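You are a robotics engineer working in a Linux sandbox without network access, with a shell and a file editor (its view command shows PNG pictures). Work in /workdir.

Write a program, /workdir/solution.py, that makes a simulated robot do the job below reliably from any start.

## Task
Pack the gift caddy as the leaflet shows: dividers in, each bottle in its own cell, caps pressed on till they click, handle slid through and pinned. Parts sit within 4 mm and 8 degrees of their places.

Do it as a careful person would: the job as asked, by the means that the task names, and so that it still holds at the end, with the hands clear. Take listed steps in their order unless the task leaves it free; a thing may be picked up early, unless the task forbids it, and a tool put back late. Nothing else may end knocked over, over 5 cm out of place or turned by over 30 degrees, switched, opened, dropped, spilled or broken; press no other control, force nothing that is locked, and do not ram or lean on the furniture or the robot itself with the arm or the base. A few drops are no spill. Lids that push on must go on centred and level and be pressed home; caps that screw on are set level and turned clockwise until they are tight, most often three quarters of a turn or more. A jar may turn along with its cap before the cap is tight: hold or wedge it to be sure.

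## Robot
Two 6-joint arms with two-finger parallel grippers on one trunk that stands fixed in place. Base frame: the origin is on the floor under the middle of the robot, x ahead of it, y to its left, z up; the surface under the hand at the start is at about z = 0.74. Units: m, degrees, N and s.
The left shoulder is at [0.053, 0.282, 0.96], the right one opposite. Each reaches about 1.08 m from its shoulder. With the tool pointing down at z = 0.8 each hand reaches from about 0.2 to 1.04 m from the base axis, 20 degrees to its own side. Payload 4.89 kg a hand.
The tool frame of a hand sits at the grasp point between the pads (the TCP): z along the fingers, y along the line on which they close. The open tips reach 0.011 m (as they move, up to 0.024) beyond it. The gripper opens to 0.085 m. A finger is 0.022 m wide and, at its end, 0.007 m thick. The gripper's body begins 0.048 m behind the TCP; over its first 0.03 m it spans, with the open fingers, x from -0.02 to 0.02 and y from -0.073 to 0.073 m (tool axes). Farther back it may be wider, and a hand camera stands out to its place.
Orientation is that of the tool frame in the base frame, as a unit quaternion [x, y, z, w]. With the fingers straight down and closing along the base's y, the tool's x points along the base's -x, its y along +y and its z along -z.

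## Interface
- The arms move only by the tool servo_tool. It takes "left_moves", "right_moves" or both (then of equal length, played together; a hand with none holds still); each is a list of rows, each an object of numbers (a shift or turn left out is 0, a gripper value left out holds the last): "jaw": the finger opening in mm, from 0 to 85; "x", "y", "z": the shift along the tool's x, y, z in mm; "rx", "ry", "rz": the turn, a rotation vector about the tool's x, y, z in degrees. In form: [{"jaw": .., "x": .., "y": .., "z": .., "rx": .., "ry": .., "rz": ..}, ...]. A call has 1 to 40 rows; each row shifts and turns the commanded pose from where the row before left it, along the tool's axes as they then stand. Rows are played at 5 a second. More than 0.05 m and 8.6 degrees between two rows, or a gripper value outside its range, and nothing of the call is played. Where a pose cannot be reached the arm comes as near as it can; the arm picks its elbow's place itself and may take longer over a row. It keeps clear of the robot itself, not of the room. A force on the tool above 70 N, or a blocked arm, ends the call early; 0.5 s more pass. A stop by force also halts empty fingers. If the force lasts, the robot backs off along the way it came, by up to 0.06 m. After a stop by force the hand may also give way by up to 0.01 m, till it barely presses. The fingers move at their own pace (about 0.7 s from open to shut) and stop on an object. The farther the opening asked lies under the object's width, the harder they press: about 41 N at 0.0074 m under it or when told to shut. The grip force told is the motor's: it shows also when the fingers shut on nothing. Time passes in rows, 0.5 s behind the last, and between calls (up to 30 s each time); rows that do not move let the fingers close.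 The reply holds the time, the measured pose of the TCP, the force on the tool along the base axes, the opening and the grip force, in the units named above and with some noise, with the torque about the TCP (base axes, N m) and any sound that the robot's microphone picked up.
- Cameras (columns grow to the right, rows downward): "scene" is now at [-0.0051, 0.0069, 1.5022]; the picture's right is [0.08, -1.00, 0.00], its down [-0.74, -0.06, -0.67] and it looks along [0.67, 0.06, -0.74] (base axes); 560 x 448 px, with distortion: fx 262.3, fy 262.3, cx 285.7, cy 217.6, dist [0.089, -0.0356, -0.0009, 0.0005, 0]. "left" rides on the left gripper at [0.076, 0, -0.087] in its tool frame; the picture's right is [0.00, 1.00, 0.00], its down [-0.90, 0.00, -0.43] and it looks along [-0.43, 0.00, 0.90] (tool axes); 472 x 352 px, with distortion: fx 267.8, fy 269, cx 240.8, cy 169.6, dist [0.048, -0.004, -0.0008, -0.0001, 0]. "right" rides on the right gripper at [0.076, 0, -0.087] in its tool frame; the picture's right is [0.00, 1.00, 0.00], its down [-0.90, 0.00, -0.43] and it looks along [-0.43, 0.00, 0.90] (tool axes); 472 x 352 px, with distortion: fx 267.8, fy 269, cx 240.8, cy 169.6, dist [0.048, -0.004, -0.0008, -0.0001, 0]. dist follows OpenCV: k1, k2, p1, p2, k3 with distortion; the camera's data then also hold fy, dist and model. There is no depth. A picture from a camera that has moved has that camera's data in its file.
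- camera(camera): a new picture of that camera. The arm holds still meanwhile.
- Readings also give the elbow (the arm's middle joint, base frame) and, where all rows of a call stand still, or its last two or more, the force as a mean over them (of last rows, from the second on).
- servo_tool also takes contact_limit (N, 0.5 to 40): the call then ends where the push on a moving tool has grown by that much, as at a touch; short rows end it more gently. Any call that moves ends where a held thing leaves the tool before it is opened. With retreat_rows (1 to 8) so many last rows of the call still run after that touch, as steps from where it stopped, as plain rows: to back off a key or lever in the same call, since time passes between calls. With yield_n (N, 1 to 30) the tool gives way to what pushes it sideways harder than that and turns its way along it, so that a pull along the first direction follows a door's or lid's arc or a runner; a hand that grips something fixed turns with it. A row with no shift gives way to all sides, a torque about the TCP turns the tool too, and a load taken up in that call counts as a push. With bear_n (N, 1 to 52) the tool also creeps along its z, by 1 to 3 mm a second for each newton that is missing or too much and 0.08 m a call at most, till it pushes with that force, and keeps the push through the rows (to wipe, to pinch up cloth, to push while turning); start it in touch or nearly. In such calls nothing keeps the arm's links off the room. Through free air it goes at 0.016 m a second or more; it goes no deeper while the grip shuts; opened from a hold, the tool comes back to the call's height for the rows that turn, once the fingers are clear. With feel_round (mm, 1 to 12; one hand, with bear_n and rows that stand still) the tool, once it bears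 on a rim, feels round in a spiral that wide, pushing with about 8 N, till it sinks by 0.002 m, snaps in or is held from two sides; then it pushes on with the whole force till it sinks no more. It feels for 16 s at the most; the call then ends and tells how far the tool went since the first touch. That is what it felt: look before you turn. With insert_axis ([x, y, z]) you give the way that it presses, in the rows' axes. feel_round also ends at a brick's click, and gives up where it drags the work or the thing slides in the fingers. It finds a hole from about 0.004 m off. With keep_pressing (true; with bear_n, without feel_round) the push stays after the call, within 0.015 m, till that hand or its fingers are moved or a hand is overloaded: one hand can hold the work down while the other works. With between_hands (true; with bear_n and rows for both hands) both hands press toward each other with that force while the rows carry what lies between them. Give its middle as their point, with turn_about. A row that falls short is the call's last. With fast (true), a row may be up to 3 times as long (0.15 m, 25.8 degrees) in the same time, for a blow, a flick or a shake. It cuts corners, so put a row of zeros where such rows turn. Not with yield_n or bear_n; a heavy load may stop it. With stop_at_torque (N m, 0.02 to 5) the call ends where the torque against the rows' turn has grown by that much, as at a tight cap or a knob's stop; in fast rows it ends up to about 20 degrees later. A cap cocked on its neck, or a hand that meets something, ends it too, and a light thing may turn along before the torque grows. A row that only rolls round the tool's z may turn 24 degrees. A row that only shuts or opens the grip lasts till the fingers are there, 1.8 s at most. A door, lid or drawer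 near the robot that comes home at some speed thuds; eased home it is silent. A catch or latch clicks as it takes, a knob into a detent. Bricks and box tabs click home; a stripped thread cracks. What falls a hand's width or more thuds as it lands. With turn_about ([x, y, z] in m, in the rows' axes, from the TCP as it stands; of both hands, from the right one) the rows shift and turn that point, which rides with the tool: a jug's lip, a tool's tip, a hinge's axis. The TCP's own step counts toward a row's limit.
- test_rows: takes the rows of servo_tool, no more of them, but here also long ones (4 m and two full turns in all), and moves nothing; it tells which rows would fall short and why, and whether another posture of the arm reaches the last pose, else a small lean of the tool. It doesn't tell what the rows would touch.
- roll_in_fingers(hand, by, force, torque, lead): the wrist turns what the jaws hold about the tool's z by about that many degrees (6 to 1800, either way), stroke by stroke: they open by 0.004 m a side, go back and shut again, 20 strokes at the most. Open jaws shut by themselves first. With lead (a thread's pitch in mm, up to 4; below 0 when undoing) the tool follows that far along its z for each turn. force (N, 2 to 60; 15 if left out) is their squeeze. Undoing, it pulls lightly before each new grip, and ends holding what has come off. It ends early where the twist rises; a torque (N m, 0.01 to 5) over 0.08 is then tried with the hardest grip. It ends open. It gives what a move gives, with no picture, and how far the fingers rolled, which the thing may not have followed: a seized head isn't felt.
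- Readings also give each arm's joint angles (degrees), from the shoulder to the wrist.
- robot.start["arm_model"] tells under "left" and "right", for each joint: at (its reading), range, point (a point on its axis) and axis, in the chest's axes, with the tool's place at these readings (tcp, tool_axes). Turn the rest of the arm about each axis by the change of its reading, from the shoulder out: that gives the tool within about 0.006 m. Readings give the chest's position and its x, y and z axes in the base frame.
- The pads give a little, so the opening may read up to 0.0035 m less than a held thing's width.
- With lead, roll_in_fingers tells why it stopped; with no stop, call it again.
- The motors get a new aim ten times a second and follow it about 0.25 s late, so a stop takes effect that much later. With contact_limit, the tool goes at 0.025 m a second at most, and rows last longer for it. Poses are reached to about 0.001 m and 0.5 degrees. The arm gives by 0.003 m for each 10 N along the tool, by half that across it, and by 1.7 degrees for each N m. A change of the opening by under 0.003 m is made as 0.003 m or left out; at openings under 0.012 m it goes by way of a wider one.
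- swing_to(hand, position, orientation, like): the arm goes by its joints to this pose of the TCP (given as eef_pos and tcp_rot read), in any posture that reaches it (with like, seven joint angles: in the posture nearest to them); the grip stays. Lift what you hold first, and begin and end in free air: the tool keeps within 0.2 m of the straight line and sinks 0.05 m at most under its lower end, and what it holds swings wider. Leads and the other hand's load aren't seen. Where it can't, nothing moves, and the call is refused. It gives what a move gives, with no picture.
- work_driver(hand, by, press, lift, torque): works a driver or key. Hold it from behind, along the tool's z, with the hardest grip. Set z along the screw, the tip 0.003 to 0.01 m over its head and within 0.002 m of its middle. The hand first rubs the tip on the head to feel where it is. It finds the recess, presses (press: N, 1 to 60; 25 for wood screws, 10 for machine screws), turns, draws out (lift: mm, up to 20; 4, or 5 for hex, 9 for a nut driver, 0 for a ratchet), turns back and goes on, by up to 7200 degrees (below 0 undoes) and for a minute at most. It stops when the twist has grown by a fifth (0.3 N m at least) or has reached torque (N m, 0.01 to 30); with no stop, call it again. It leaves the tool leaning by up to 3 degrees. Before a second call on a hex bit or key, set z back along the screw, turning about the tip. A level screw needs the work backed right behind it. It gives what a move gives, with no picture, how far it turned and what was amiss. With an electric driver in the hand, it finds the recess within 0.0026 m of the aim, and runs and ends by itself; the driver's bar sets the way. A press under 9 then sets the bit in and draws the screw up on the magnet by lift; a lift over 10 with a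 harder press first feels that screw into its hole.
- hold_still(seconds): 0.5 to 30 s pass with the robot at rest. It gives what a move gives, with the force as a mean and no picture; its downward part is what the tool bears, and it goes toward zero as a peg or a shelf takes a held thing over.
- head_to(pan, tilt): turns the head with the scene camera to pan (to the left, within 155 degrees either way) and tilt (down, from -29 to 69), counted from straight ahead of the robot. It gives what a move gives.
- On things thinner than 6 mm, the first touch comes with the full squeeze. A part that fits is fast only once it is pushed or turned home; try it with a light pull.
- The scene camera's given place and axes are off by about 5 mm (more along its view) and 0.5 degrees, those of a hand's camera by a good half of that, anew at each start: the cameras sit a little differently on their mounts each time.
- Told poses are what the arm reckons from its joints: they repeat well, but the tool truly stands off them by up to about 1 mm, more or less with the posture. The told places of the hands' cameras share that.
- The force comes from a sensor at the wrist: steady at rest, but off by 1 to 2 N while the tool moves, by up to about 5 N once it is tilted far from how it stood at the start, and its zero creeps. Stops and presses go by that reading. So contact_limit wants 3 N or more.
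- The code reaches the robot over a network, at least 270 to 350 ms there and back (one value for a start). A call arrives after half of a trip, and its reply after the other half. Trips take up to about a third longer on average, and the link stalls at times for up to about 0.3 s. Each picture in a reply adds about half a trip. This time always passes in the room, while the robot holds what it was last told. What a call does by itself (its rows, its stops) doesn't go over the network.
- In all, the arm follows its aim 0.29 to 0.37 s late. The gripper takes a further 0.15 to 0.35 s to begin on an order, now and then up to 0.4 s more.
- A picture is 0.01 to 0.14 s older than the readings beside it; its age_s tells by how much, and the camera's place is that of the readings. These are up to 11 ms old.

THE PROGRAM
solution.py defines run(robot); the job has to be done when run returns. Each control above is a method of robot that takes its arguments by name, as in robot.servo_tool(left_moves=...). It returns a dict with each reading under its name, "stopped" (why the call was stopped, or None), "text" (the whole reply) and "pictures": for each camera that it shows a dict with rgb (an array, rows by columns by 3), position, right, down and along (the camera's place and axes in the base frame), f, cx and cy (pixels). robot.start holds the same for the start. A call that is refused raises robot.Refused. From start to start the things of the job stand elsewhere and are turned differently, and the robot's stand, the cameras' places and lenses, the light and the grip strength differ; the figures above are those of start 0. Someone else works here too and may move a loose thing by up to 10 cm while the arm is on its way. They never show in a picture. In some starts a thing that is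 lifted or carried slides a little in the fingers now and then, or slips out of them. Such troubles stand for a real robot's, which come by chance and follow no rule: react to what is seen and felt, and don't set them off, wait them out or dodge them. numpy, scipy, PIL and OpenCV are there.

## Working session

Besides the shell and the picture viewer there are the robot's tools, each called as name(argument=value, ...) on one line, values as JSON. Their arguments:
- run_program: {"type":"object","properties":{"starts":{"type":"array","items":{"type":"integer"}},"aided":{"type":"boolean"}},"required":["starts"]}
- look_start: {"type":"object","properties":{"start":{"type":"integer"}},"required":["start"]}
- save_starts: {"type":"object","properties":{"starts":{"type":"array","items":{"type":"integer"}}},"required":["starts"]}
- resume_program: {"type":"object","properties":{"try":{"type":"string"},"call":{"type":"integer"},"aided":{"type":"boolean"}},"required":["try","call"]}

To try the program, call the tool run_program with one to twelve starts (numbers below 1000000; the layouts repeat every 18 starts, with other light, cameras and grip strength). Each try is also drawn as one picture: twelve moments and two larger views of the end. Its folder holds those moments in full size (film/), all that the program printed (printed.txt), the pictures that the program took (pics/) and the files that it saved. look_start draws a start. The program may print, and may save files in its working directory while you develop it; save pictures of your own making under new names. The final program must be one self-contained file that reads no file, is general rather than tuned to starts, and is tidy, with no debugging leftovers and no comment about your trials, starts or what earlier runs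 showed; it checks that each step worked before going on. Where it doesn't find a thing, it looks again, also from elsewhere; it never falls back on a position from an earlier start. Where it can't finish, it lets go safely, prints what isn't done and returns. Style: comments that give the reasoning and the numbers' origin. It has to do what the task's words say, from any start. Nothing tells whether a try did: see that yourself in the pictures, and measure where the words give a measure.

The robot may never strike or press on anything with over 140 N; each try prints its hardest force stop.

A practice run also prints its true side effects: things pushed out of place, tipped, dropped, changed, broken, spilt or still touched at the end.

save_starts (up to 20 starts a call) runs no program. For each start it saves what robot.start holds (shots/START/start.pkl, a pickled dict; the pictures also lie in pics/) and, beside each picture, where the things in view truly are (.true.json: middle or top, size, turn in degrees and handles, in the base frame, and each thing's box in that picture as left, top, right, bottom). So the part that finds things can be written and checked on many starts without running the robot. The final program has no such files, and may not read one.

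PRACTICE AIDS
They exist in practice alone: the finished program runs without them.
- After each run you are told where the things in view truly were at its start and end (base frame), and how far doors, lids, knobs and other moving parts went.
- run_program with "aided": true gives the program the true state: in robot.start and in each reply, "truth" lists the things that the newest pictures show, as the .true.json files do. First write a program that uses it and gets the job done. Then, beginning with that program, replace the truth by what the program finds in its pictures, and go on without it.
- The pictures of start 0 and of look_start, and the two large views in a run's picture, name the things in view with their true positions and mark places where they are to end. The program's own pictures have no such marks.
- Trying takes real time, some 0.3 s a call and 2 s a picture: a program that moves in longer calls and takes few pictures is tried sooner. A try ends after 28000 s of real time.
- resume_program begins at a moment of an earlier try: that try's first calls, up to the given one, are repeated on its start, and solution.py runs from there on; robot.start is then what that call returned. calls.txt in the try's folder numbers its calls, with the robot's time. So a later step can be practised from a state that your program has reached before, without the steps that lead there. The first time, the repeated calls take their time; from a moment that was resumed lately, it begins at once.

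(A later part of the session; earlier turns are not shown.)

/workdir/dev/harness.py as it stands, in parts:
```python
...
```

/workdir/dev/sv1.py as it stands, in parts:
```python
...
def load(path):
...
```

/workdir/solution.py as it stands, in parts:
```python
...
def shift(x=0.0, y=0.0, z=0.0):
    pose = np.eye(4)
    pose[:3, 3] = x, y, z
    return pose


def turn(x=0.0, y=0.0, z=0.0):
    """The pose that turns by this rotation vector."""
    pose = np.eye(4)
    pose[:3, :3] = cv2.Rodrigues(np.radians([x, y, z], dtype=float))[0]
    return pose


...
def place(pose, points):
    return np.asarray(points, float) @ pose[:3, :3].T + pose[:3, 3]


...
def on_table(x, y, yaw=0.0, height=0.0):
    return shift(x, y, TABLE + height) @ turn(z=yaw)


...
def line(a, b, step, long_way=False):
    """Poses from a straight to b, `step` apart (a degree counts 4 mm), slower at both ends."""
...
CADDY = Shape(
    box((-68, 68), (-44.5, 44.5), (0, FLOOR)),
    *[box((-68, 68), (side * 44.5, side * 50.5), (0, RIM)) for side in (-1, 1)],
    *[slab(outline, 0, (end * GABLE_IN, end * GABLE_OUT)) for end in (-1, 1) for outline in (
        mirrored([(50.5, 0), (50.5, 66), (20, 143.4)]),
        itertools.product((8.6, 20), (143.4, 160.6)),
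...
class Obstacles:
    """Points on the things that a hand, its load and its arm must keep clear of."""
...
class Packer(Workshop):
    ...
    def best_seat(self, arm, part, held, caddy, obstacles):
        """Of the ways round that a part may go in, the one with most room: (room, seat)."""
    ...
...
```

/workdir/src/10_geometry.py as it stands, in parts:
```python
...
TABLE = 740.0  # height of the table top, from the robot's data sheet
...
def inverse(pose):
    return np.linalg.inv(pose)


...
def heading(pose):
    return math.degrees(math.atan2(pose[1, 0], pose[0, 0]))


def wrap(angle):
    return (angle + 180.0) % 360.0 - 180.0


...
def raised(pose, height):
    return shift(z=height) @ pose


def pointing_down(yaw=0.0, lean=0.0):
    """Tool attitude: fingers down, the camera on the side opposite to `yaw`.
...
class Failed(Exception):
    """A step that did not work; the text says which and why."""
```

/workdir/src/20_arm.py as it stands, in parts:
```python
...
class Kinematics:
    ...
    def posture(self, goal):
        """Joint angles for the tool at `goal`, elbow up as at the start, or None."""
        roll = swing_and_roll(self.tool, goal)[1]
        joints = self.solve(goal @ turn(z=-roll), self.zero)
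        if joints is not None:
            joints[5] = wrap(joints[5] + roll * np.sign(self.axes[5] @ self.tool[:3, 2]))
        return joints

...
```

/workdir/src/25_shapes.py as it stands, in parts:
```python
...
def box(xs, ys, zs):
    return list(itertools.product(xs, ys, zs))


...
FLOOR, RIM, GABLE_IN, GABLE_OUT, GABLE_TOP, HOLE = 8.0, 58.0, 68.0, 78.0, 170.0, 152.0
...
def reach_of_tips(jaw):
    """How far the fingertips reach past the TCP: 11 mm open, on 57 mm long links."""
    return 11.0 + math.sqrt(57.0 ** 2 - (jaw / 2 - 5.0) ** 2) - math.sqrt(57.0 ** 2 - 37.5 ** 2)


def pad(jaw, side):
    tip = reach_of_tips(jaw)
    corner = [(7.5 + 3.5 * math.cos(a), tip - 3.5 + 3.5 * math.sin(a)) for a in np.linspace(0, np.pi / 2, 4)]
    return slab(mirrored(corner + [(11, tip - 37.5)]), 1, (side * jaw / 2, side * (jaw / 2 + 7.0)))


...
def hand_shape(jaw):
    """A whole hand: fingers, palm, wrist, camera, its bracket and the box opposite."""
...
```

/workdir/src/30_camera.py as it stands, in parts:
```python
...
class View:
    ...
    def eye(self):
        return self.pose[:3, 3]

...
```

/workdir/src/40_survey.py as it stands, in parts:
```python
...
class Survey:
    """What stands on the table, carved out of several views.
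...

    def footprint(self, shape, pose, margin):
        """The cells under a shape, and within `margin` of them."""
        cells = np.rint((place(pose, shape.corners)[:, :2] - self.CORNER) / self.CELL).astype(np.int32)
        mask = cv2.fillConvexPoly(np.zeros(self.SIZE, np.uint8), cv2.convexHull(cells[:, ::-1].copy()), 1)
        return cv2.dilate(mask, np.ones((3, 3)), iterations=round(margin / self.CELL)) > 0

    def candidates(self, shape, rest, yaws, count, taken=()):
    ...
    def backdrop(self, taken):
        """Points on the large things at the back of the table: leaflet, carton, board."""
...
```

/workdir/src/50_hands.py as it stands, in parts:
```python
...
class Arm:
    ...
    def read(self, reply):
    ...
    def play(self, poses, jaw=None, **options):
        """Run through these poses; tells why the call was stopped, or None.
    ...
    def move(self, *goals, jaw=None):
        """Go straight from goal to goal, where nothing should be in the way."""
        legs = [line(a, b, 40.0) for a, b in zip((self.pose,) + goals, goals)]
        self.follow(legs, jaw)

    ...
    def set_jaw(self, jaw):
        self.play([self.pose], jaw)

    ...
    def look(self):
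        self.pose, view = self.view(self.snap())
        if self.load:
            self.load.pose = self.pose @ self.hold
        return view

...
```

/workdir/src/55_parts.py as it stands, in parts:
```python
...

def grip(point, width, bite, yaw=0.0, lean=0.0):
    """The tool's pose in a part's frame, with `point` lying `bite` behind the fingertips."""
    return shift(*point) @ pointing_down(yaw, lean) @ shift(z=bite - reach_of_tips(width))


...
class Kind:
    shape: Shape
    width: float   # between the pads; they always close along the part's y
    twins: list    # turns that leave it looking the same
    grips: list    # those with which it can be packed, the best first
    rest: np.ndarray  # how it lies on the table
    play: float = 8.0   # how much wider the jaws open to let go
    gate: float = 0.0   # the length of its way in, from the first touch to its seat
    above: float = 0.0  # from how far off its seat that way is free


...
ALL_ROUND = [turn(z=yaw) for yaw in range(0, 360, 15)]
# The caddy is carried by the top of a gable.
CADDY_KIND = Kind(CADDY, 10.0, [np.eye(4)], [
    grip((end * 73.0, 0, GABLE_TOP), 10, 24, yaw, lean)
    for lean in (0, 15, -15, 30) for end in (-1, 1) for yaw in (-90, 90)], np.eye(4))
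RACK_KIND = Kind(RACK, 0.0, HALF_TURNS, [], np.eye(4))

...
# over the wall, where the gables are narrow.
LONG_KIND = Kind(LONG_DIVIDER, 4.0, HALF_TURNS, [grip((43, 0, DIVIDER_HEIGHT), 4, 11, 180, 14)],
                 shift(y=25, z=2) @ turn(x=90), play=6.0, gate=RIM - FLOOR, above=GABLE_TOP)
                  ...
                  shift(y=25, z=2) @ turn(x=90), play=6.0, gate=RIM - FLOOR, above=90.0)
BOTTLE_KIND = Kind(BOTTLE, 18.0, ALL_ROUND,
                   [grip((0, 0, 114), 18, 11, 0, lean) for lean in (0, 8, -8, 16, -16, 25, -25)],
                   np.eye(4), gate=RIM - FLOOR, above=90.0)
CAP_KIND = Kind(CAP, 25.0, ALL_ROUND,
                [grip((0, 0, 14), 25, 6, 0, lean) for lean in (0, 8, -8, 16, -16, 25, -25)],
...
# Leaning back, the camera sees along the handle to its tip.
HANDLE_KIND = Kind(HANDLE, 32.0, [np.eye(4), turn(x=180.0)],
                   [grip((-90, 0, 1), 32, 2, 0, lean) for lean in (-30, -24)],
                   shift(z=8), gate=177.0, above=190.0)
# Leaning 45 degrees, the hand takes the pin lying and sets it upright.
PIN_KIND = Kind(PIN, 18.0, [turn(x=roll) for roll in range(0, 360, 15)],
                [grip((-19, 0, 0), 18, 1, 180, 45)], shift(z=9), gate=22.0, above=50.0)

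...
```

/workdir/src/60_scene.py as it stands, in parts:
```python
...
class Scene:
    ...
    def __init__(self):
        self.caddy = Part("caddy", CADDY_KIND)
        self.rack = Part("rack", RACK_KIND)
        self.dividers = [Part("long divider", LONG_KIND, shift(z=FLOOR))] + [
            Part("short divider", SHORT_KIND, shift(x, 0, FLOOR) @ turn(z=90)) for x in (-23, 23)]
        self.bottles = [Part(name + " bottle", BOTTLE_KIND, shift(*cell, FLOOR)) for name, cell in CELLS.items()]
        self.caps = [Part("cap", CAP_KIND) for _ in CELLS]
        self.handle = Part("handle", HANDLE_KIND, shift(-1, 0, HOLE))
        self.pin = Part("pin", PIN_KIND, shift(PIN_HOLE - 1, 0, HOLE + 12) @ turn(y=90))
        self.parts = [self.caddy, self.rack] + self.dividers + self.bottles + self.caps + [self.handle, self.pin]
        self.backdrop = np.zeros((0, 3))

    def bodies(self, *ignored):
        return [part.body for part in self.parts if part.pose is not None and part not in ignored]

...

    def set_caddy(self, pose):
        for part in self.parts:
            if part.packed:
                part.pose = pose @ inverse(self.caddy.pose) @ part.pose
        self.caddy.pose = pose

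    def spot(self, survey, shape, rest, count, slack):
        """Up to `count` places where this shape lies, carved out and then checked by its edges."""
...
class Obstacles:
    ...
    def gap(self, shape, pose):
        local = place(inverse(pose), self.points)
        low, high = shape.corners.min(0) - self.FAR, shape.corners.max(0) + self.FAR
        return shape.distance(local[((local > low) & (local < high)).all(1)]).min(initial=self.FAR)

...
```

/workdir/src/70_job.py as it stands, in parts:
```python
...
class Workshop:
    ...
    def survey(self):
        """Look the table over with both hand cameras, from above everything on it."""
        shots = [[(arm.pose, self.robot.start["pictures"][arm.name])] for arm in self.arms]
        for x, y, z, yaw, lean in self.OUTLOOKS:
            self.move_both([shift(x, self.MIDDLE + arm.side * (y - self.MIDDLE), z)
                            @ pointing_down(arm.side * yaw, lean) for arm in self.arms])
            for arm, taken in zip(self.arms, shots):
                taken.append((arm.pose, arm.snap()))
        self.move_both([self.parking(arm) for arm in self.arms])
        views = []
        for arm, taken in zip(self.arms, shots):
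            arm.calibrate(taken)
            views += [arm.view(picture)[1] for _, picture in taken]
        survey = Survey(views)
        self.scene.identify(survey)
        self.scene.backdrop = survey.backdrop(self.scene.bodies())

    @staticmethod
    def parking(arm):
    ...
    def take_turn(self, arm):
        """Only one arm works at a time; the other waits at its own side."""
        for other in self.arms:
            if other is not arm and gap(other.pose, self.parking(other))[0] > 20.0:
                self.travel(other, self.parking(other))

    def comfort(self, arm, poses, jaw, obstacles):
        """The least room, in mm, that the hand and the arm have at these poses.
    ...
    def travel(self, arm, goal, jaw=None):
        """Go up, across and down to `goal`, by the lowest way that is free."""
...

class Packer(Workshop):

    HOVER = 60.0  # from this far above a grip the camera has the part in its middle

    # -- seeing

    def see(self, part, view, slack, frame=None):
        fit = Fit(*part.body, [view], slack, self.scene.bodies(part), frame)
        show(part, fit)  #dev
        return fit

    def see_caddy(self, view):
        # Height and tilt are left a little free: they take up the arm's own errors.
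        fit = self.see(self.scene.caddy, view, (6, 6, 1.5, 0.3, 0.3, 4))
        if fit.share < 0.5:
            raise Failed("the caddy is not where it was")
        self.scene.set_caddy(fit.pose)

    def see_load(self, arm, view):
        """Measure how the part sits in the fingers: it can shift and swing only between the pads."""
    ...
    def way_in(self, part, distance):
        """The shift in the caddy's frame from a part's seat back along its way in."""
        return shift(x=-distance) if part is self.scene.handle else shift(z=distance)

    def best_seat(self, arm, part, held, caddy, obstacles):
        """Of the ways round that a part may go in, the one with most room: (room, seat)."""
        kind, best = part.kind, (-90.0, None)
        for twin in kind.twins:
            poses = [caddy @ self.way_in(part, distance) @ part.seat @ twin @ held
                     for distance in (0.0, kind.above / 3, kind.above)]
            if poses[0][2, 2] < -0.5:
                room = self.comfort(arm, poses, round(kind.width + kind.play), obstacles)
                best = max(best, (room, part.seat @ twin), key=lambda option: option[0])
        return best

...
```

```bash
    def insert(self, arm, part):
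        scene, kind = self.scene, part.kind

        def tool(distance):
            return scene.caddy.pose @ self.way_in(part, distance) @ part.seat @ inverse(arm.hold)

        def align():
            view = arm.look()
            self.see_load(arm, view)
            self.see_caddy(view)
            note("  off", six(inverse(scene.caddy.pose @ part.seat) @ part.pose))  #dev

        arm.move(raised(arm.pose, 30.0))
        self.see_load(arm, arm.look())
        self.travel(arm, tool(kind.above))
        align()
        arm.move(tool(kind.gate + 14.0))
        align()
        arm.move(tool(kind.gate + 4.0))
        note("  off", six(inverse(scene.caddy.pose @ part.seat) @ part.pose))  #dev
        poses = line(arm.pose, tool(kind.gate - 8.0), 2.0) + line(tool(kind.gate - 8.0), tool(6.0), 5.0) \
            + line(tool(6.0), tool(-2.0), 2.0)
        arm.play(poses, contact_limit=8.0)
        note("  end", six(inverse(scene.caddy.pose @ part.seat) @ part.pose), arm.force, sounds(arm.text))  #dev
        self.release(arm)
        part.packed, part.pose = True, scene.caddy.pose @ part.seat
        arm.move(raised(arm.pose, 70.0))
        view = arm.look()
        self.see_caddy(view)
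        self.see(part, view, (2, 2, 4, 0, 0, 0))

    def pack(self, part):
        arm, held = self.plan(part)
        self.grasp(arm, part, held)
        self.insert(arm, part)

    def steps(self):
        scene = self.scene
        return [self.survey, self.move_caddy] + [
            functools.partial(self.pack, part) for part in scene.dividers + scene.bottles]


def run(robot):
    packer = Packer(robot)
    for step in packer.steps():
        step()
E
cat > dev/harness.py <<'E'


# ======================= development harness =======================
import pickle, time, os, re, io, base64, traceback
from PIL import Image, ImageDraw
np.set_printoptions(suppress=True, linewidth=200, precision=1)
DEV = dict(calls=0, t=0.0, fits=0, truth=None, log=[])
def six(T): return np.r_[T[:3, 3], rotvec(T)]
def note(*a): print(f"[{DEV['calls']} {DEV['t']:.0f}s]", *a, flush=True)
def sounds(text): return [l for l in text.split('\n') if not re.match(r'(t:|left[_ ](eef|tcp|wrist|grip|joint|elbow)|right[_ ](eef|tcp|wrist|grip|joint|elbow)|chest|head|truth)', l)]
def draw_fit(f, size=(360, 300), pad=14):
    o = f.outlines[0]; hits = f.hits[:len(o.points)] if f.count else np.zeros(len(o.points), bool)
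    uv = o.view.project(place(f.pose, o.points)); h, w = o.view.rgb.shape[:2]
    x0, y0 = np.maximum(uv.min(0) - pad, 0).astype(int); x1, y1 = np.minimum(uv.max(0) + pad, (w, h)).astype(int)
    s = min(size[0] / (x1 - x0), size[1] / (y1 - y0))
    im = Image.fromarray(o.view.rgb[y0:y1, x0:x1]).resize((int((x1 - x0) * s), int((y1 - y0) * s)), Image.BICUBIC); d = ImageDraw.Draw(im)
    for (u, v), k in zip((uv - (x0, y0) + .5) * s, hits): d.rectangle([u - .5, v - .5, u + .5, v + .5], fill=(0, 255, 0) if k else (255, 0, 0))
    d.text((2, 2), f"{DEV['calls']} {f.share:.2f} {f.count}", fill=(255, 255, 0))
    return im
def show(part, fit):
    DEV['fits'] += 1
    note(f"    fit{DEV['fits']} {part.name} {fit.share:.2f}/{fit.count} moved", six(inverse(part.pose) @ fit.pose), 'spread', fit.spread)
    try:
        os.makedirs('fits', exist_ok=True); draw_fit(fit).save(f"fits/{DEV['fits']:03d}.png")
    except Exception as e: pass
class Spy:
    def __init__(self, robot): self.robot, self.start, self.Refused = robot, robot.start, robot.Refused; DEV['log'].append(('start', {}, robot.start))
    def __getattr__(self, name):
        def call(**kw):
            DEV['calls'] += 1
            r = getattr(self.robot, name)(**kw); DEV['t'] = r.get('t', DEV['t']); DEV['truth'] = r.get('truth', DEV['truth'])
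            DEV['log'].append((name, kw, r))
            s = sounds(r.get('text', '')) if name != 'camera' else []
            if s: note('   said', s)
            return r
        return call
_run = run
def run(robot):
    try: _run(Spy(robot))
    except Exception: traceback.print_exc(file=__import__('sys').stdout)
    finally:
        if not DEV.get('replay'): pickle.dump(DEV['log'], open('log.pkl', 'wb'))
E
cat > dev/build.py <<'E'
import glob,sys,re
src=''.join(open(f).read() for f in sorted(glob.glob('/workdir/src/*.py')))
if 'final' in sys.argv: src=''.join(l for l in src.splitlines(True) if not l.rstrip().endswith('#dev'))
else: src+=open('/workdir/dev/harness.py').read()+''.join(open(f).read() for f in sys.argv[1:])
open('/workdir/solution.py','w').write(src); compile(src,'solution.py','exec'); print(len(src.splitlines()),'lines')
E
cat > dev/t1.py <<'E'
# offline: scene identification and planning on logged survey data
import sys; sys.path.insert(0,'/workdir'); import os; os.system('python3 /workdir/dev/build.py')
from solution import *
import solution
class R:
    Refused=Exception
for s in map(int,sys.argv[1:]):
    log=pickle.load(open(f'/workdir/runs/006_start{s}/log.pkl','rb')); r=R(); r.start=log[0][2]
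    P=Packer(r); views=[]; t0=time.time()
    for a in P.arms:
        shots=[]
        for t,c,rep in log:
            if c==a.name and t in('start','survey'): a.read(rep); shots.append((a.pose,rep['pictures'][c]))
        a.calibrate(shots); views+=[a.view(p)[1] for _,p in shots]
        print([round(a.kinematics.margin(a.kinematics.posture(shift(x,75+a.side*(y-75),z)@pointing_down(a.side*yaw,lean)))) for x,y,z,yaw,lean in P.OUTLOOKS])
    S=Survey(views); P.scene.identify(S); P.scene.backdrop=S.backdrop(P.scene.bodies()); print('t',time.time()-t0,len(P.scene.backdrop))
    for p in P.scene.parts:
        key={'caddy':'gift caddy','rack':'short','pin':'pin','handle':'caddy handle','cap':'gift cap'}.get(p.name,p.name.split()[0])
        th=[t for t in r.start['truth'] if key in t['name']]
        if p.pose is None: print(p.name,'MISSING'); continue
        t=min(th,key=lambda t:np.linalg.norm(np.multiply(t['centre'][:2],1000)-p.pose[:2,3]))
        print(p.name,(p.pose[:2,3]-np.multiply(t['centre'][:2],1000)).round(),round(wrap(heading(p.pose)-t['yaw'])) if p.kind.twins is not ALL_ROUND else '',end='; ')
    print()
    t0=time.time(); loose=P.scene.obstacles(P.scene.caddy)
    for k,st in enumerate(P.stations()):
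        if loose.gap(CADDY,st)>=38 and P.serves(st): print('station',k,st[:2,3],heading(st),time.time()-t0); break
    else: print('NO STATION'); continue
    P.scene.caddy.pose=st
    for p in P.scene.dividers+P.scene.bottles+[P.scene.handle,P.scene.pin]:
        try: P.plan(p)
        except Failed as e: print(e)
        p.pose=st@p.seat
    print('t',time.time()-t0)
E
python3 dev/t1.py 0
```

```text
1354 lines
[65, 73, 51, 53, 55, 55, 55]
[57, 74, 50, 40, 44, 52, 57]
[0 0s]   spot 0.42 0.96 2145 [805.6 104.8]
[0 0s]   spot 0.38 0.41 869 [777.9  77.2]
[0 0s]   spot 0.33 0.24 628 [587.7 455.2]
[0 0s]   spot 0.32 0.18 495 [569.9 384.6]
[0 0s]   spot 0.92 0.91 917 [590.4 433.6]
[0 0s]   spot 0.49 0.49 408 [1024.8   70.8]
[0 0s]   spot 0.47 0.5 467 [976.2 332.5]
[0 0s]   spot 0.44 0.37 352 [633.6 474.5]
[0 0s]   spot 0.96 0.79 901 [ 618.7 -165.6]
[0 0s]   spot 0.84 0.81 859 [821.5 -97.1]
[0 0s]   spot 0.78 0.66 686 [541.  -68.3]
[0 0s]   spot 0.78 0.79 829 [804.4 227. ]
[0 0s]   spot 0.66 0.84 873 [731.1  12.5]
[0 0s]   spot 0.56 0.49 531 [ 627.  -236.2]
[0 0s]   spot 0.38 0.16 173 [835.9 444.3]
[0 0s]   spot 0.33 0.41 343 [934.1 410.4]
[0 0s]   spot 0.32 0.16 164 [663.1  62.7]
[0 0s] [[0.  0.  0.4 0.  0.5 0. ]
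 [0.  0.  1.  0.  0.  0. ]
 [0.  0.5 0.3 0.  0.  0. ]
 [0.  0.  0.2 0.  0.  0.8]
 [0.  0.  0.4 0.4 0.  0. ]
 [0.5 0.  0.  0.  0.  0. ]]
[0 0s]   spot 0.85 0.97 1573 [759.8 488.2]
[0 0s]   spot 0.51 0.38 517 [1026.6   21. ]
[0 0s]   spot 0.46 0.56 819 [926.5 320.7]
[0 0s]   spot 0.42 0.35 495 [ 453.4 -102.5]
[0 0s]   spot 0.98 0.89 662 [ 729.2 -100.9]
[0 0s]   spot 0.97 0.94 770 [622.8 162.2]
[0 0s]   spot 0.97 0.96 795 [599.9  71.8]
[0 0s]   spot 0.97 0.94 765 [651.2  -1.6]
[0 0s]   spot 0.96 0.96 790 [552.    9.9]
[0 0s]   spot 0.95 0.96 793 [655.   63.9]
[0 0s]   spot 0.73 0.47 353 [780.2 334.3]
[0 0s]   spot 0.57 0.0 0 [846. -90.]
[0 0s]   spot 0.49 0.49 327 [938.1  22.2]
[0 0s]   spot 0.96 0.92 866 [776.4 348.8]
[0 0s]   spot 0.8 0.16 75 [551.9  21.6]
[0 0s]   spot 0.78 0.12 70 [653.8  74.7]
[0 0s]   spot 0.78 0.13 75 [598.4  61.3]
t 25.69758439064026 5936
caddy [1. 1.] 0; rack [0. 1.] 0; long divider [ 0. -0.] 0; short divider [0. 1.] 0; short divider [0. 0.] 0; blue bottle [-1.  1.] ; green bottle [ 0. -0.] ; white bottle [0. 1.] ; purple bottle [-0.  1.] ; red bottle [-0.  0.] ; yellow bottle [0. 1.] ; cap [-0.  1.] ; cap [-48. -61.] ; cap [1. 0.] ; cap [55. -7.] ; cap [0. 0.] ; cap [0. 0.] ; handle [-0.  0.] 0; pin [0. 1.] 91; 
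NO STATION
```

```bash
cd /workdir && cat > dev/t2.py <<'E'
import sys; sys.path.insert(0,'/workdir'); import os; os.system('python3 /workdir/dev/build.py')
from solution import *
import solution
solution.note=lambda *a:0
class R: Refused=Exception
def from_truth(s):
    st=pickle.load(open(f'/workdir/shots/{s}/start.pkl','rb')); r=R(); r.start=st; P=Packer(r)
    import glob,json
    th={}
    for f in sorted(glob.glob(f'/workdir/shots/{s}/pics/*.true.json')):
        j=json.load(open(f)); j=j if isinstance(j,list) else j['things']
        for t in j:
            if not any(np.allclose(t['centre'],u['centre']) for u in th.setdefault(t['name'],[])): th[t['name']].append(t)
    def pose(t,dz=None):
        c=np.multiply(t['centre'],1000); return shift(c[0],c[1],t['foot_top_z'][0]*1000 if dz is None else c[2])@turn(z=t['yaw']+(dz or 0))
    S=P.scene; S.caddy.pose=pose(th['gift caddy'][0]); L=pose(th['long divider'][0]); S.rack.pose=L@shift(0,-35,-6)
    for d,y in zip(S.dividers,(35,0,-35)): d.pose=S.rack.pose@shift(0,y,6)
    for b in S.bottles:
        k=[n for n in th if n.startswith(b.name.split()[0])]
        if k: b.pose=pose(th[k[0]][0])
    for c,t in zip(S.caps,th['gift cap']): c.pose=pose(t)
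    if 'caddy handle' in th: S.handle.pose=pose(th['caddy handle'][0],0)
    if 'handle pin' in th: S.pin.pose=pose(th['handle pin'][0],90)
    return P
if __name__=='__main__':
    ims=[]
    for s in range(18):
        P=from_truth(s); im=Image.new('RGB',(290,230),'white'); d=ImageDraw.Draw(im)
        def px(p): return (290-(p[1]+450)/4,230-(p[0]-300)/4)
        for p in P.scene.parts:
            if p.pose is None: continue
            q=place(p.pose,p.kind.shape.corners)[:,:2]; d.polygon([px(a) for a in q[ConvexHull(q).vertices]],outline='black',fill={'caddy':'orange','cap':'gold','rack':'wheat'}.get(p.name,'gray'))
        for x in (400,600,800,1000): d.line([px((x,-450)),px((x,700))],fill='lightblue')
        d.line([px((300,0)),px((1200,0))],fill='lightblue'); d.text((2,2),str(s),fill='red'); ims.append(im)
    W=Image.new('RGB',(293*5,233*4))
    for i,im in enumerate(ims): W.paste(im,(i%5*293,i//5*233))
    W.save('/workdir/pics/a.png')
    P=from_truth(0); st=on_table(620,75,-90)
    ob=Obstacles(place(st,CADDY.skin))
    for p in P.scene.dividers+[P.scene.handle,P.scene.pin]: print(p.name,P.best_seat(P.arms[0],p,p.kind.grips[0],st,ob)[0])
E
python3 dev/t2.py
```

```text
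1354 lines
long divider 7.388029773560405
short divider 4.569213162430916
short divider 4.569213162430778
handle 4.529779669588448
pin 12.505147291506585
```

View /workdir/pics/a.png

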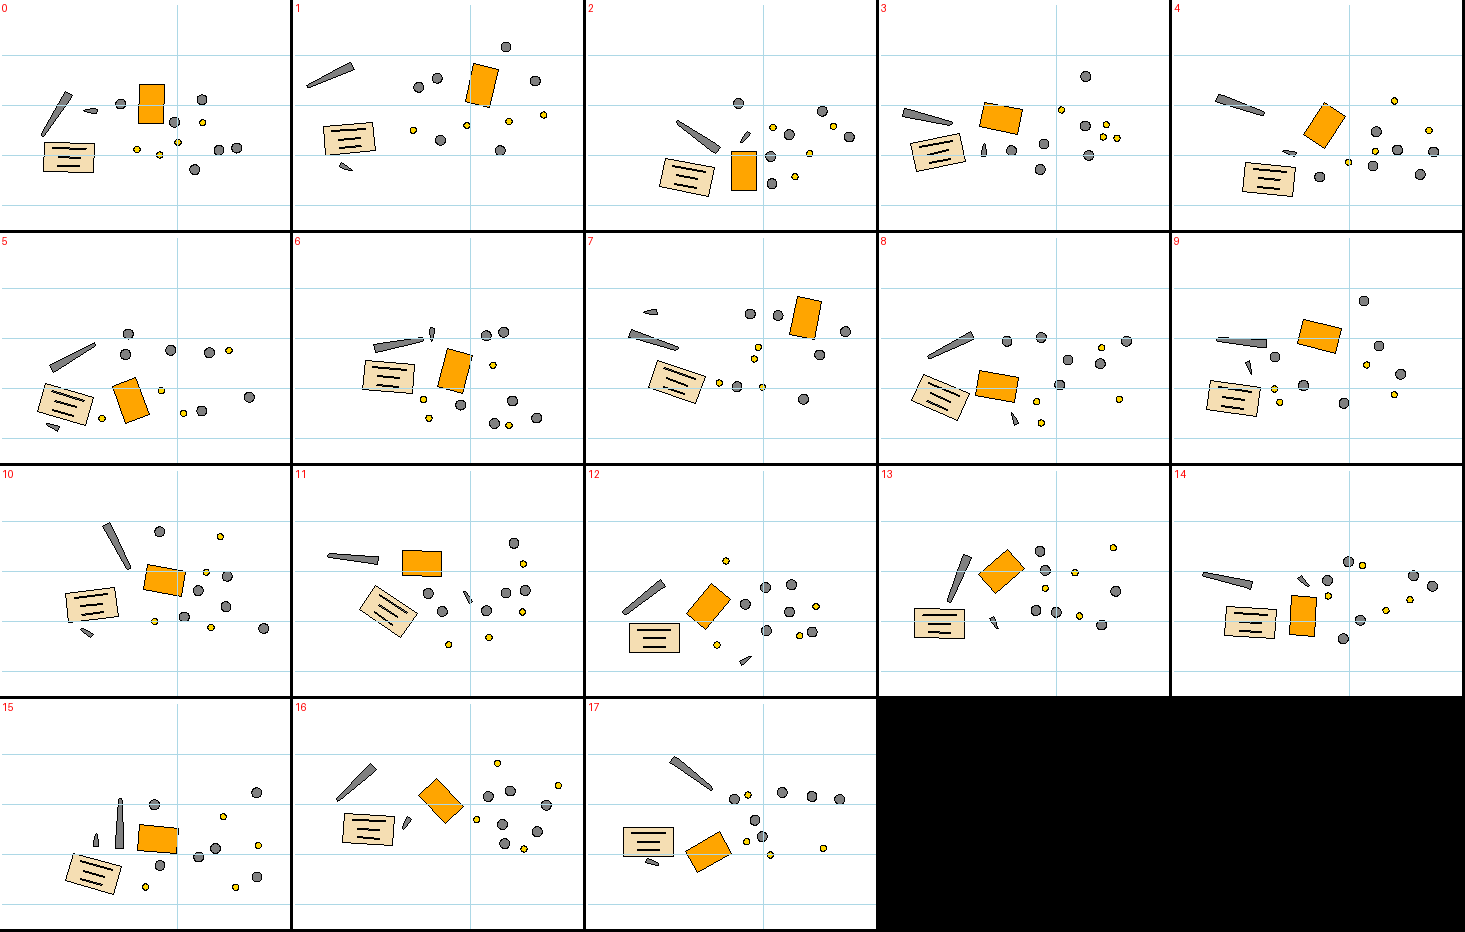

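```bash
cd /workdir && python3 - <<'E'
s=open('src/40_survey.py').read()
# grid helpers become class methods so that the scene can use them too
s=s.replace('''    def footprint(self, shape, pose, margin):
        """The cells under a shape, and within `margin` of them."""
        cells = np.rint((place(pose, shape.corners)[:, :2] - self.CORNER) / self.CELL).astype(np.int32)
        mask = cv2.fillConvexPoly(np.zeros(self.SIZE, np.uint8), cv2.convexHull(cells[:, ::-1].copy()), 1)
        return cv2.dilate(mask, np.ones((3, 3)), iterations=round(margin / self.CELL)) > 0
''','''    @classmethod
    def cells(cls, points):
        return np.rint((points[..., :2] - cls.CORNER) / cls.CELL).astype(np.int32)

    @classmethod
    def footprint(cls, shape, pose, margin=0.0):
        """The cells under a shape, and within `margin` of them."""
        outline = cv2.convexHull(cls.cells(place(pose, shape.corners))[:, ::-1].copy())
        mask = cv2.fillConvexPoly(np.zeros(cls.SIZE, np.uint8), outline, 1)
        return cv2.dilate(mask, np.ones((3, 3)), iterations=round(margin / cls.CELL)) > 0

    def top(self, taken):
        """The cells that are table top: seen bare, or under or just behind a known thing."""
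        bare = self.solid[self.LEVELS[0]] < 0.5
        for shape, pose in taken:
            bare |= self.footprint(shape, pose, 9.0)
        return ndimage.binary_fill_holes(ndimage.binary_opening(bare, iterations=3))
''')
open('src/40_survey.py','w').write(s)

s=open('src/55_parts.py').read()
s=s.replace('''def grip(point, width, bite, yaw=0.0, lean=0.0):
    """The tool's pose in a part's frame, with `point` lying `bite` behind the fingertips."""
    return shift(*point) @ pointing_down(yaw, lean) @ shift(z=bite - reach_of_tips(width))
''','''class Grip:
    """A way to hold a part that is `width` across, with `point` lying `bite` behind the fingertips."""

    def __init__(self, point, width, bite, yaw=0.0, lean=0.0):
        self.width = width
        self.pose = shift(*point) @ pointing_down(yaw, lean) @ shift(z=bite - reach_of_tips(width))
''').replace("grip((","Grip((")
s=s.replace("    width: float   # between the pads; they always close along the part's y\n","")
s=s.replace("    play: float = 8.0 ","    spare: list = ()    # grips for only moving it about\n    play: float = 8.0 ")
s=s.replace('''Kind(CADDY, 10.0, [np.eye(4)], [
    Grip((end * 73.0, 0, GABLE_TOP), 10, 24, yaw, lean)
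    for lean in (0, 15, -15, 30) for end in (-1, 1) for yaw in (-90, 90)], np.eye(4))''','''Kind(CADDY, [np.eye(4)], [], np.eye(4), play=16.0, spare=[
    Grip((end * 73.0, 0, GABLE_TOP), 10, 24, yaw, lean)
    for lean in (0, 15, -15, 30) for end in (-1, 1) for yaw in (-90, 90)])''')
for a,b in (("RACK, 0.0,","RACK,"),("DIVIDER, 4.0,","DIVIDER,"),("BOTTLE, 18.0,","BOTTLE,"),("CAP, 25.0,","CAP,"),("HANDLE, 32.0,","HANDLE,"),("PIN, 18.0,","PIN,")): s=s.replace(a,b)
s=s.replace("shift(z=8), gate=177.0, above=190.0)","""shift(z=8), gate=177.0, above=190.0,
                   spare=[Grip((x, 0, 0), 16, 5, yaw) for x in (-10, -50, 30) for yaw in (0, 180)])""")
s=s.replace("shift(z=9), gate=22.0, above=50.0)","""shift(z=9), gate=22.0, above=50.0,
                spare=[Grip((-19, 0, 0), 18, 6, yaw) for yaw in (0, 180)])""")
open('src/55_parts.py','w').write(s)

s=open('src/60_scene.py').read()
s=s.replace('''        self.backdrop = np.zeros((0, 3))
''','''        self.backdrop = np.zeros((0, 3))
        self.top = None
''')
s=s.replace('''    def set_caddy(''','''    def free_places(self, part, rest, handiness):
        """Poses in which a part can lie on the table as `rest`, the handiest and roomiest first."""
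        free = self.top.copy()
        for shape, pose in self.bodies(part, *[other for other in self.parts if other.packed]):
            free[Survey.footprint(shape, pose)] = False
        room = ndimage.distance_transform_edt(np.pad(free, 1))[1:-1, 1:-1] * Survey.CELL
        plan = np.unique(np.round(place(rest, part.kind.shape.skin)[:, :2] / 10.0), axis=0) * 10.0
        spots = np.array(box(range(460, 881, 15), range(-330, 481, 15), (0,)))[:, :2]
        found = []
        for yaw in range(-180, 180, 15):
            cells = Survey.cells(spots[:, None] + plan @ turn(z=yaw)[:2, :2].T)
            margins = room[tuple(np.moveaxis(np.clip(cells, 0, np.array(Survey.SIZE) - 1), -1, 0))].min(1)
            found += [(handiness(x, y, yaw) - 8.0 * min(margin, 45.0), x, y, yaw)
                      for (x, y), margin in zip(spots, margins) if margin > 15.0]
        return (on_table(*spot[1:]) @ rest for spot in sorted(found))

    def set_caddy(''')
open('src/60_scene.py','w').write(s)

s=open('src/70_job.py').read()
s=s.replace("        self.scene.backdrop = survey.backdrop(self.scene.bodies())\n","        self.scene.backdrop = survey.backdrop(self.scene.bodies())\n        self.scene.top = survey.top(self.scene.bodies())\n")
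a=s.index("    def best_seat("); b=s.index("    def insert(")
s=s[:a]+'''    def best_seat(self, arm, part, grip, obstacles):
        """Of the ways round that a part may go in, the one with most room: (room, seat)."""
        kind, best = part.kind, (-90.0, None)
        for twin in kind.twins:
            poses = [self.scene.caddy.pose @ self.way_in(part, distance) @ part.seat @ twin @ grip.pose
                     for distance in (0.0, kind.above / 3, kind.above)]
            if poses[0][2, 2] < -0.5:
                room = self.comfort(arm, poses, round(grip.width + kind.play), obstacles)
                best = max(best, (room, part.seat @ twin), key=lambda option: option[0])
        return best

    def best_pick(self, arm, part, pose, grip, obstacles):
        """Of the sides from which a part at `pose` can be taken, the roomiest: (room, its pose)."""
        best, jaw = (-90.0, None), round(grip.width + 16.0)
        for twin in part.kind.twins:
            tool = pose @ twin @ grip.pose
            level = abs(tool[2, 1]) < 0.14
            if level and tool[2, 2] < -0.5 and place(tool, hand_shape(jaw).corners)[:, 2].min() > TABLE:
                room = self.comfort(arm, [tool, raised(tool, self.HOVER)], jaw, obstacles)
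                # Of equally roomy ones, that with the camera toward the robot turns the wrist least.
                best = max(best, (min(room, 20.0) - tool[0, 0], pose @ twin), key=lambda option: option[0])
        return best

    def nearest_arms(self, pose):
        return sorted(self.arms, key=lambda arm: -arm.side * (pose[1, 3] - self.MIDDLE))

    def plan(self, part, pose):
        """(arm, grip, pose, seat) with which a part at `pose` can be taken and packed, or None."""
        obstacles = self.scene.obstacles(part)
        most, best = 2.0, None
        for arm, grip in itertools.product(self.nearest_arms(pose), part.kind.grips):
            taking, turned = self.best_pick(arm, part, pose, grip, obstacles)
            if taking > most:
                seating, seat = self.best_seat(arm, part, grip, obstacles)
                if min(taking, seating) > most:
                    most, best = min(taking, seating), (arm, grip, turned, seat)
                if most > 7.0:
                    break
        note("plan", part.name, round(most, 1), best and best[0].name)  #dev
        return best

    def serves(self, station):
        """Whether all that is still to go in can go in with the caddy standing there."""
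        scene, here = self.scene, self.scene.caddy.pose
        scene.set_caddy(station)
        obstacles = scene.obstacles()
        fine = all(self.best_seat(self.arms[0], part, part.kind.grips[0], obstacles)[0] > 3.0
                   for part in scene.dividers[::-1] + [scene.handle, scene.pin] if not part.packed)
        # Both arms bring bottles, so both must reach all cells with some range to spare.
        fine = fine and all(arm.kinematics.margin(arm.kinematics.posture(
            station @ shift(x, 0, 280.0) @ turn(z=-heading(station)) @ pointing_down())) > 10.0
            for arm in self.arms for x in (-GABLE_IN, GABLE_IN))
        scene.set_caddy(here)
        return fine

    # -- handling

    def grasp(self, arm, part, grip):
        """Look at a part from close above, then take it."""
        self.take_turn(arm)
        self.travel(arm, raised(part.pose @ grip.pose, self.HOVER), jaw=grip.width + 16.0)
        round_part = part.kind.twins is ALL_ROUND
        fit = self.see(part, arm.look(), (8, 8, 0, 0, 0, 0 if round_part else 8), on_table(
            *part.pose[:2, 3], heading(part.pose)))
        if fit.share < 0.5:
            raise Failed(f"the {part.name} is not where it was")
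        part.pose = fit.pose
        tool = part.pose @ grip.pose
        arm.move(raised(tool, 30.0))
        arm.move(tool)
        arm.set_jaw(grip.width - 6.0)
        note("  grasp", six(inverse(tool) @ arm.pose), "w", round(arm.width, 1), arm.force)  #dev
        if not grip.width - 4.0 < arm.width < grip.width + 2.0:
            raise Failed(f"the fingers missed the {part.name}")
        # The pads centre the part between them; along them it stays as it stood.
        miss = (inverse(tool) @ arm.pose)[:3, 3]
        arm.load, arm.hold, arm.grip = part, shift(-miss[0], 0.0, -miss[2]) @ inverse(grip.pose), grip

    def creep(self, arm, goal, limit, step):
        """Go toward `goal` until the push has grown by `limit`; tells whether it did."""
        return bool(arm.play(line(arm.pose, goal, step), contact_limit=limit))

    def release(self, arm):
        part, arm.load = arm.load, None
        arm.set_jaw(arm.grip.width + part.kind.play)

    def put_down(self, arm, pose):
        part = arm.load
        arm.move(raised(arm.pose, 20.0))
        self.see_load(arm, arm.look())
        self.travel(arm, raised(pose, 20.0) @ inverse(arm.hold))
        self.see_load(arm, arm.look())
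        arm.move(raised(pose, 6.0) @ inverse(arm.hold))
        self.creep(arm, raised(pose, -2.0) @ inverse(arm.hold), 4.0, 2.0)
        note("  down", six(inverse(pose) @ part.pose), arm.force)  #dev
        self.release(arm)
        part.pose = pose
        arm.move(raised(arm.pose, self.HOVER))

    def relocate(self, part, places, good):
        """Carry a part to the first of these places that is `good` and that a hand can manage."""
        obstacles = self.scene.obstacles(part)
        picks = [(arm, grip) + self.best_pick(arm, part, part.pose, grip, obstacles)
                 for grip in part.kind.spare + part.kind.grips for arm in self.nearest_arms(part.pose)]
        picks = sorted((pick for pick in picks if pick[2] > 3.0), key=lambda pick: -min(pick[2], 12.0))
        for goal in itertools.islice(places if picks else (), 1500):
            if good(goal):
                for arm, grip, _, pose in picks:
                    room, turned = self.best_pick(arm, part, goal, grip, obstacles)
                    if room > 6.0:
                        note("relocate", part.name, goal[:2, 3], round(heading(goal)), arm.name)  #dev
                        part.pose = pose
                        self.grasp(arm, part, grip)
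                        self.put_down(arm, turned)
                        return arm
        raise Failed(f"the {part.name} cannot be brought to a better place")

    def settle_caddy(self):
        scene = self.scene
        if FORCE_MOVE or not self.serves(scene.caddy.pose):
            # Handiest is the middle of the table, with the label toward the robot.
            arm = self.relocate(scene.caddy, scene.free_places(scene.caddy, np.eye(4), lambda x, y, yaw: (
                math.hypot(x - 620, y - self.MIDDLE) + 0.5 * abs(wrap(yaw + 90)))), self.serves)
            self.see_caddy(arm.look())

'''+s[b:]
s=s.replace('''        arm, held = self.plan(part)
        self.grasp(arm, part, held)
''','''        plan = self.plan(part, part.pose)
        if plan is None:
            self.relocate(part, self.scene.free_places(part, part.kind.rest, lambda x, y, yaw: math.hypot(
                x - part.pose[0, 3], y - part.pose[1, 3])), lambda pose: self.plan(part, pose))
            plan = self.plan(part, part.pose)
        arm, grip, part.pose, part.seat = plan
        self.grasp(arm, part, grip)
''').replace("self.move_caddy","self.settle_caddy").replace("class Packer(Workshop):","FORCE_MOVE = False\nclass Packer(Workshop):")
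open('src/70_job.py','w').write(s)
s=open('src/55_parts.py').read()
s=s.replace("spare: list = ()    # grips for only moving it about","spare: list = dataclasses.field(default_factory=list)  # grips for only moving it about")
open('src/55_parts.py','w').write(s)
s=open('dev/t1.py').read()
s=s[:s.index("    t0=time.time(); loose=")].replace("P.scene.backdrop=S.backdrop(P.scene.bodies());","P.scene.backdrop=S.backdrop(P.scene.bodies()); P.scene.top=S.top(P.scene.bodies()); ims.append(np.dstack([P.scene.top*255,S.solid[45]*255,S.solid[160]*0]).astype(np.uint8)); c=Survey.cells(P.scene.backdrop); ims[-1][c[:,0],c[:,1]]=(0,120,255);").replace("class R:","ims=[]\nsolution.note=lambda *a:a[0]=='plan' and print(*a[1:],end='; ')\nclass R:")
s+='''    t0=time.time(); print('serves as is',P.serves(P.scene.caddy.pose))
    for k,st in enumerate(P.scene.free_places(P.scene.caddy,np.eye(4),lambda x,y,yaw:math.hypot(x-620,y-75)+0.5*abs(wrap(yaw+90)))):
        if P.serves(st): print('station',k,st[:2,3],heading(st),time.time()-t0,P.scene.obstacles(P.scene.caddy).gap(CADDY,st)); break
    else: print('NO STATION'); continue
    P.scene.caddy.pose=st
    for p in P.scene.dividers+P.scene.bottles+[P.scene.handle,P.scene.pin]:
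        P.plan(p,p.pose); p.pose=st@p.seat
    print('t',time.time()-t0)
Image.fromarray(np.concatenate([i[::-1,::-1] for i in ims],1)).save('/workdir/pics/a.png')
'''
open('dev/t1.py','w').write(s)
E
python3 dev/t1.py 0 1 7
```

```text
1408 lines
[65, 73, 51, 53, 55, 55, 55]
[57, 74, 50, 40, 44, 52, 57]Traceback (most recent call last):
  File "/workdir/dev/t1.py", line 18, in <module>
    S=Survey(views); P.scene.identify(S); P.scene.backdrop=S.backdrop(P.scene.bodies()); P.scene.top=S.top(P.scene.bodies()); ims.append(np.dstack([P.scene.top*255,S.solid[45]*255,S.solid[160]*0]).astype(np.uint8)); c=Survey.cells(P.scene.backdrop); ims[-1][c[:,0],c[:,1]]=(0,120,255); print('t',time.time()-t0,len(P.scene.backdrop))
                     ~~~~~~~~~~~~~~~~^^^
  File "/workdir/solution.py", line 985, in identify
    note(votes)  #dev
    ~~~~^^^^^^^
  File "/workdir/dev/t1.py", line 6, in <lambda>
    solution.note=lambda *a:a[0]=='plan' and print(*a[1:],end='; ')
                            ^^^^^^^^^^^^^^^^^^^^^^^^^^^^^^^^^^^^^^^
ValueError: The truth value of an array with more than one element is ambiguous. Use a.any() or a.all()
```

View /workdir/pics/a.png

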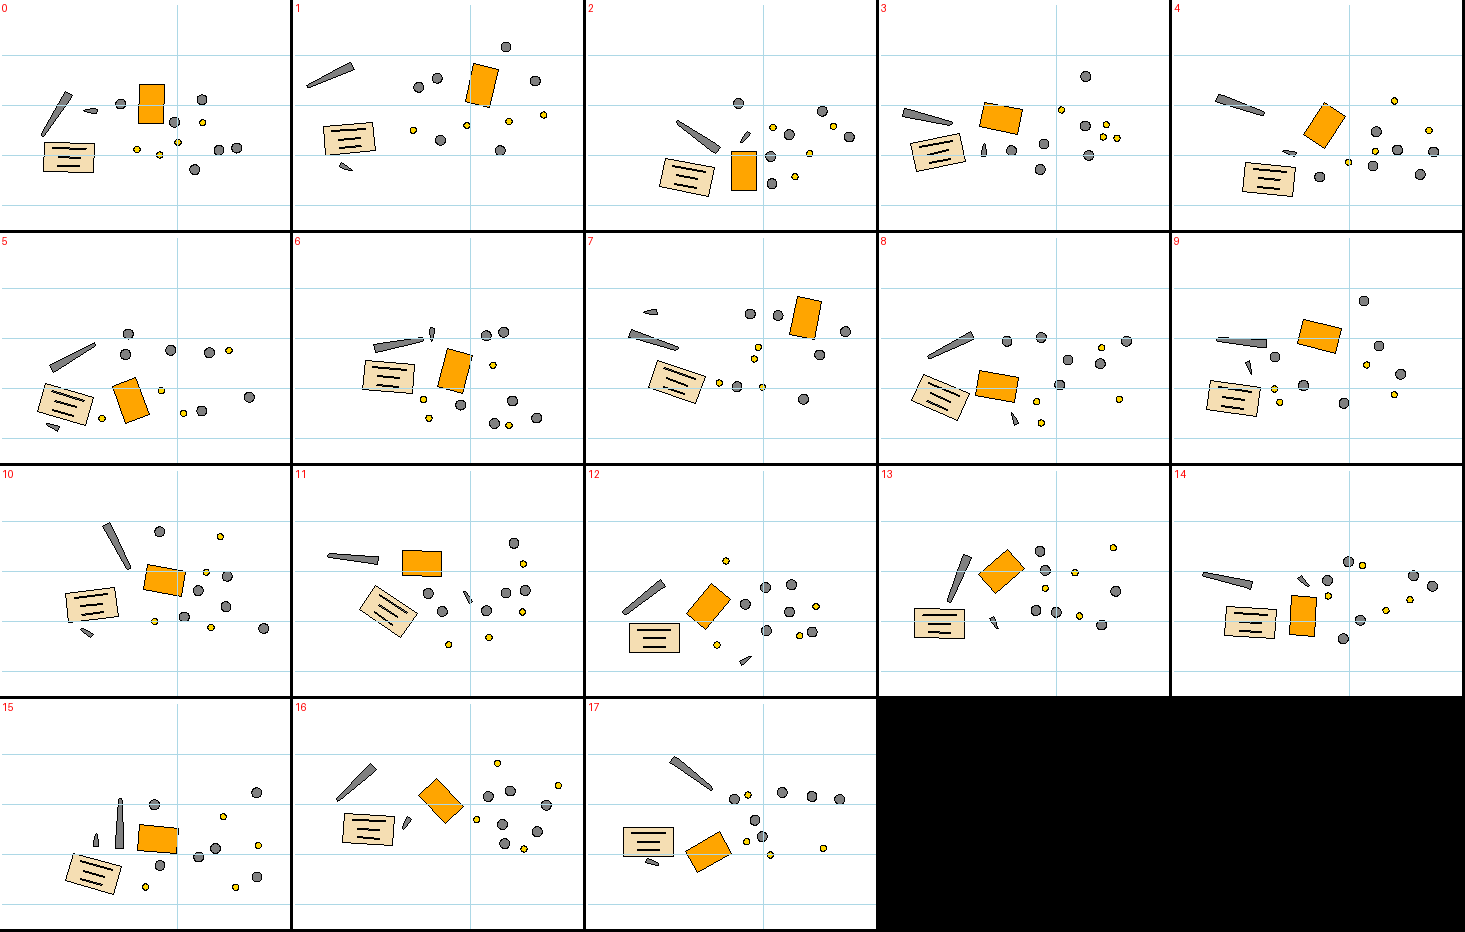

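```bash
cd /workdir && sed -i "s/a\[0\]=='plan' and/str(a[0])=='plan' and/" dev/t1.py && python3 dev/t1.py 0 1 7; wc -l src/*
```

```text
1408 lines
[65, 73, 51, 53, 55, 55, 55]
[57, 74, 50, 40, 44, 52, 57]
t 19.061594486236572 5936
caddy [1. 1.] 0; rack [0. 1.] 0; long divider [ 0. -0.] 0; short divider [0. 1.] 0; short divider [0. 0.] 0; blue bottle [-1.  1.] ; green bottle [ 0. -0.] ; white bottle [0. 1.] ; purple bottle [-0.  1.] ; red bottle [-0.  0.] ; yellow bottle [0. 1.] ; cap [-0.  1.] ; cap [-48. -61.] ; cap [1. 0.] ; cap [55. -7.] ; cap [0. 0.] ; cap [0. 0.] ; handle [-0.  0.] 0; pin [0. 1.] 91; 
serves as is False
station 10 [535. 195.] -90.0 1.652651309967041 24.91379896780802
long divider 7.4 left; short divider 4.6 left; short divider 4.6 left; blue bottle 8.4 right; green bottle 21.0 left; white bottle 8.4 right; purple bottle 8.4 right; red bottle 13.2 right; yellow bottle 8.4 right; handle 2.0 None; pin 12.5 left; t 4.064902305603027
[65, 74, 51, 53, 55, 55, 55]
[57, 74, 50, 40, 44, 52, 57]
t 23.64875864982605 3800
caddy [-0. -0.] 1; rack [-1. -1.] 0; long divider [-1. -1.] 0; short divider [-1. -1.] 0; short divider [-1. -1.] 0; blue bottle [-1.  0.] ; green bottle [0. 0.] ; white bottle [-2. -0.] ; purple bottle [-1. -1.] ; red bottle [ 0. -0.] ; yellow bottle [-1. -1.] ; cap [-1. -1.] ; cap [ 37. 104.] ; cap [-105.   21.] ; cap [ 0. -0.] ; cap [-1. -0.] ; cap [-1. -0.] ; handle [-1. -2.] 0; pin [-1. -1.] 90; 
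serves as is False
NO STATION
[65, 74, 51, 53, 55, 55, 55]
[57, 74, 50, 40, 44, 52, 57]
t 15.192951917648315 3811
caddy [1. 1.] 0; rack [ 0. -0.] 0; long divider [0. 1.] 0; short divider [ 0. -0.] 0; short divider [0. 0.] 0; blue bottle [ 0. -1.] ; green bottle [1. 1.] ; white bottle [0. 0.] ; purple bottle [1. 1.] ; red bottle [0. 1.] ; yellow bottle [0. 0.] ; cap [ 0. -0.] ; cap [ 0. -0.] ; cap [ 0. -0.] ; cap [ 34. 126.] ; cap [  38. -143.] ; cap [1. 1.] ; handle [-0.  0.] 0; pin [-0.  1.] 90; 
serves as is False
NO STATION
   94 src/10_geometry.py
  100 src/20_arm.py
  161 src/25_shapes.py
  257 src/30_camera.py
   91 src/40_survey.py
   83 src/50_hands.py
  112 src/55_parts.py
  125 src/60_scene.py
  343 src/70_job.py
 1366 total
```

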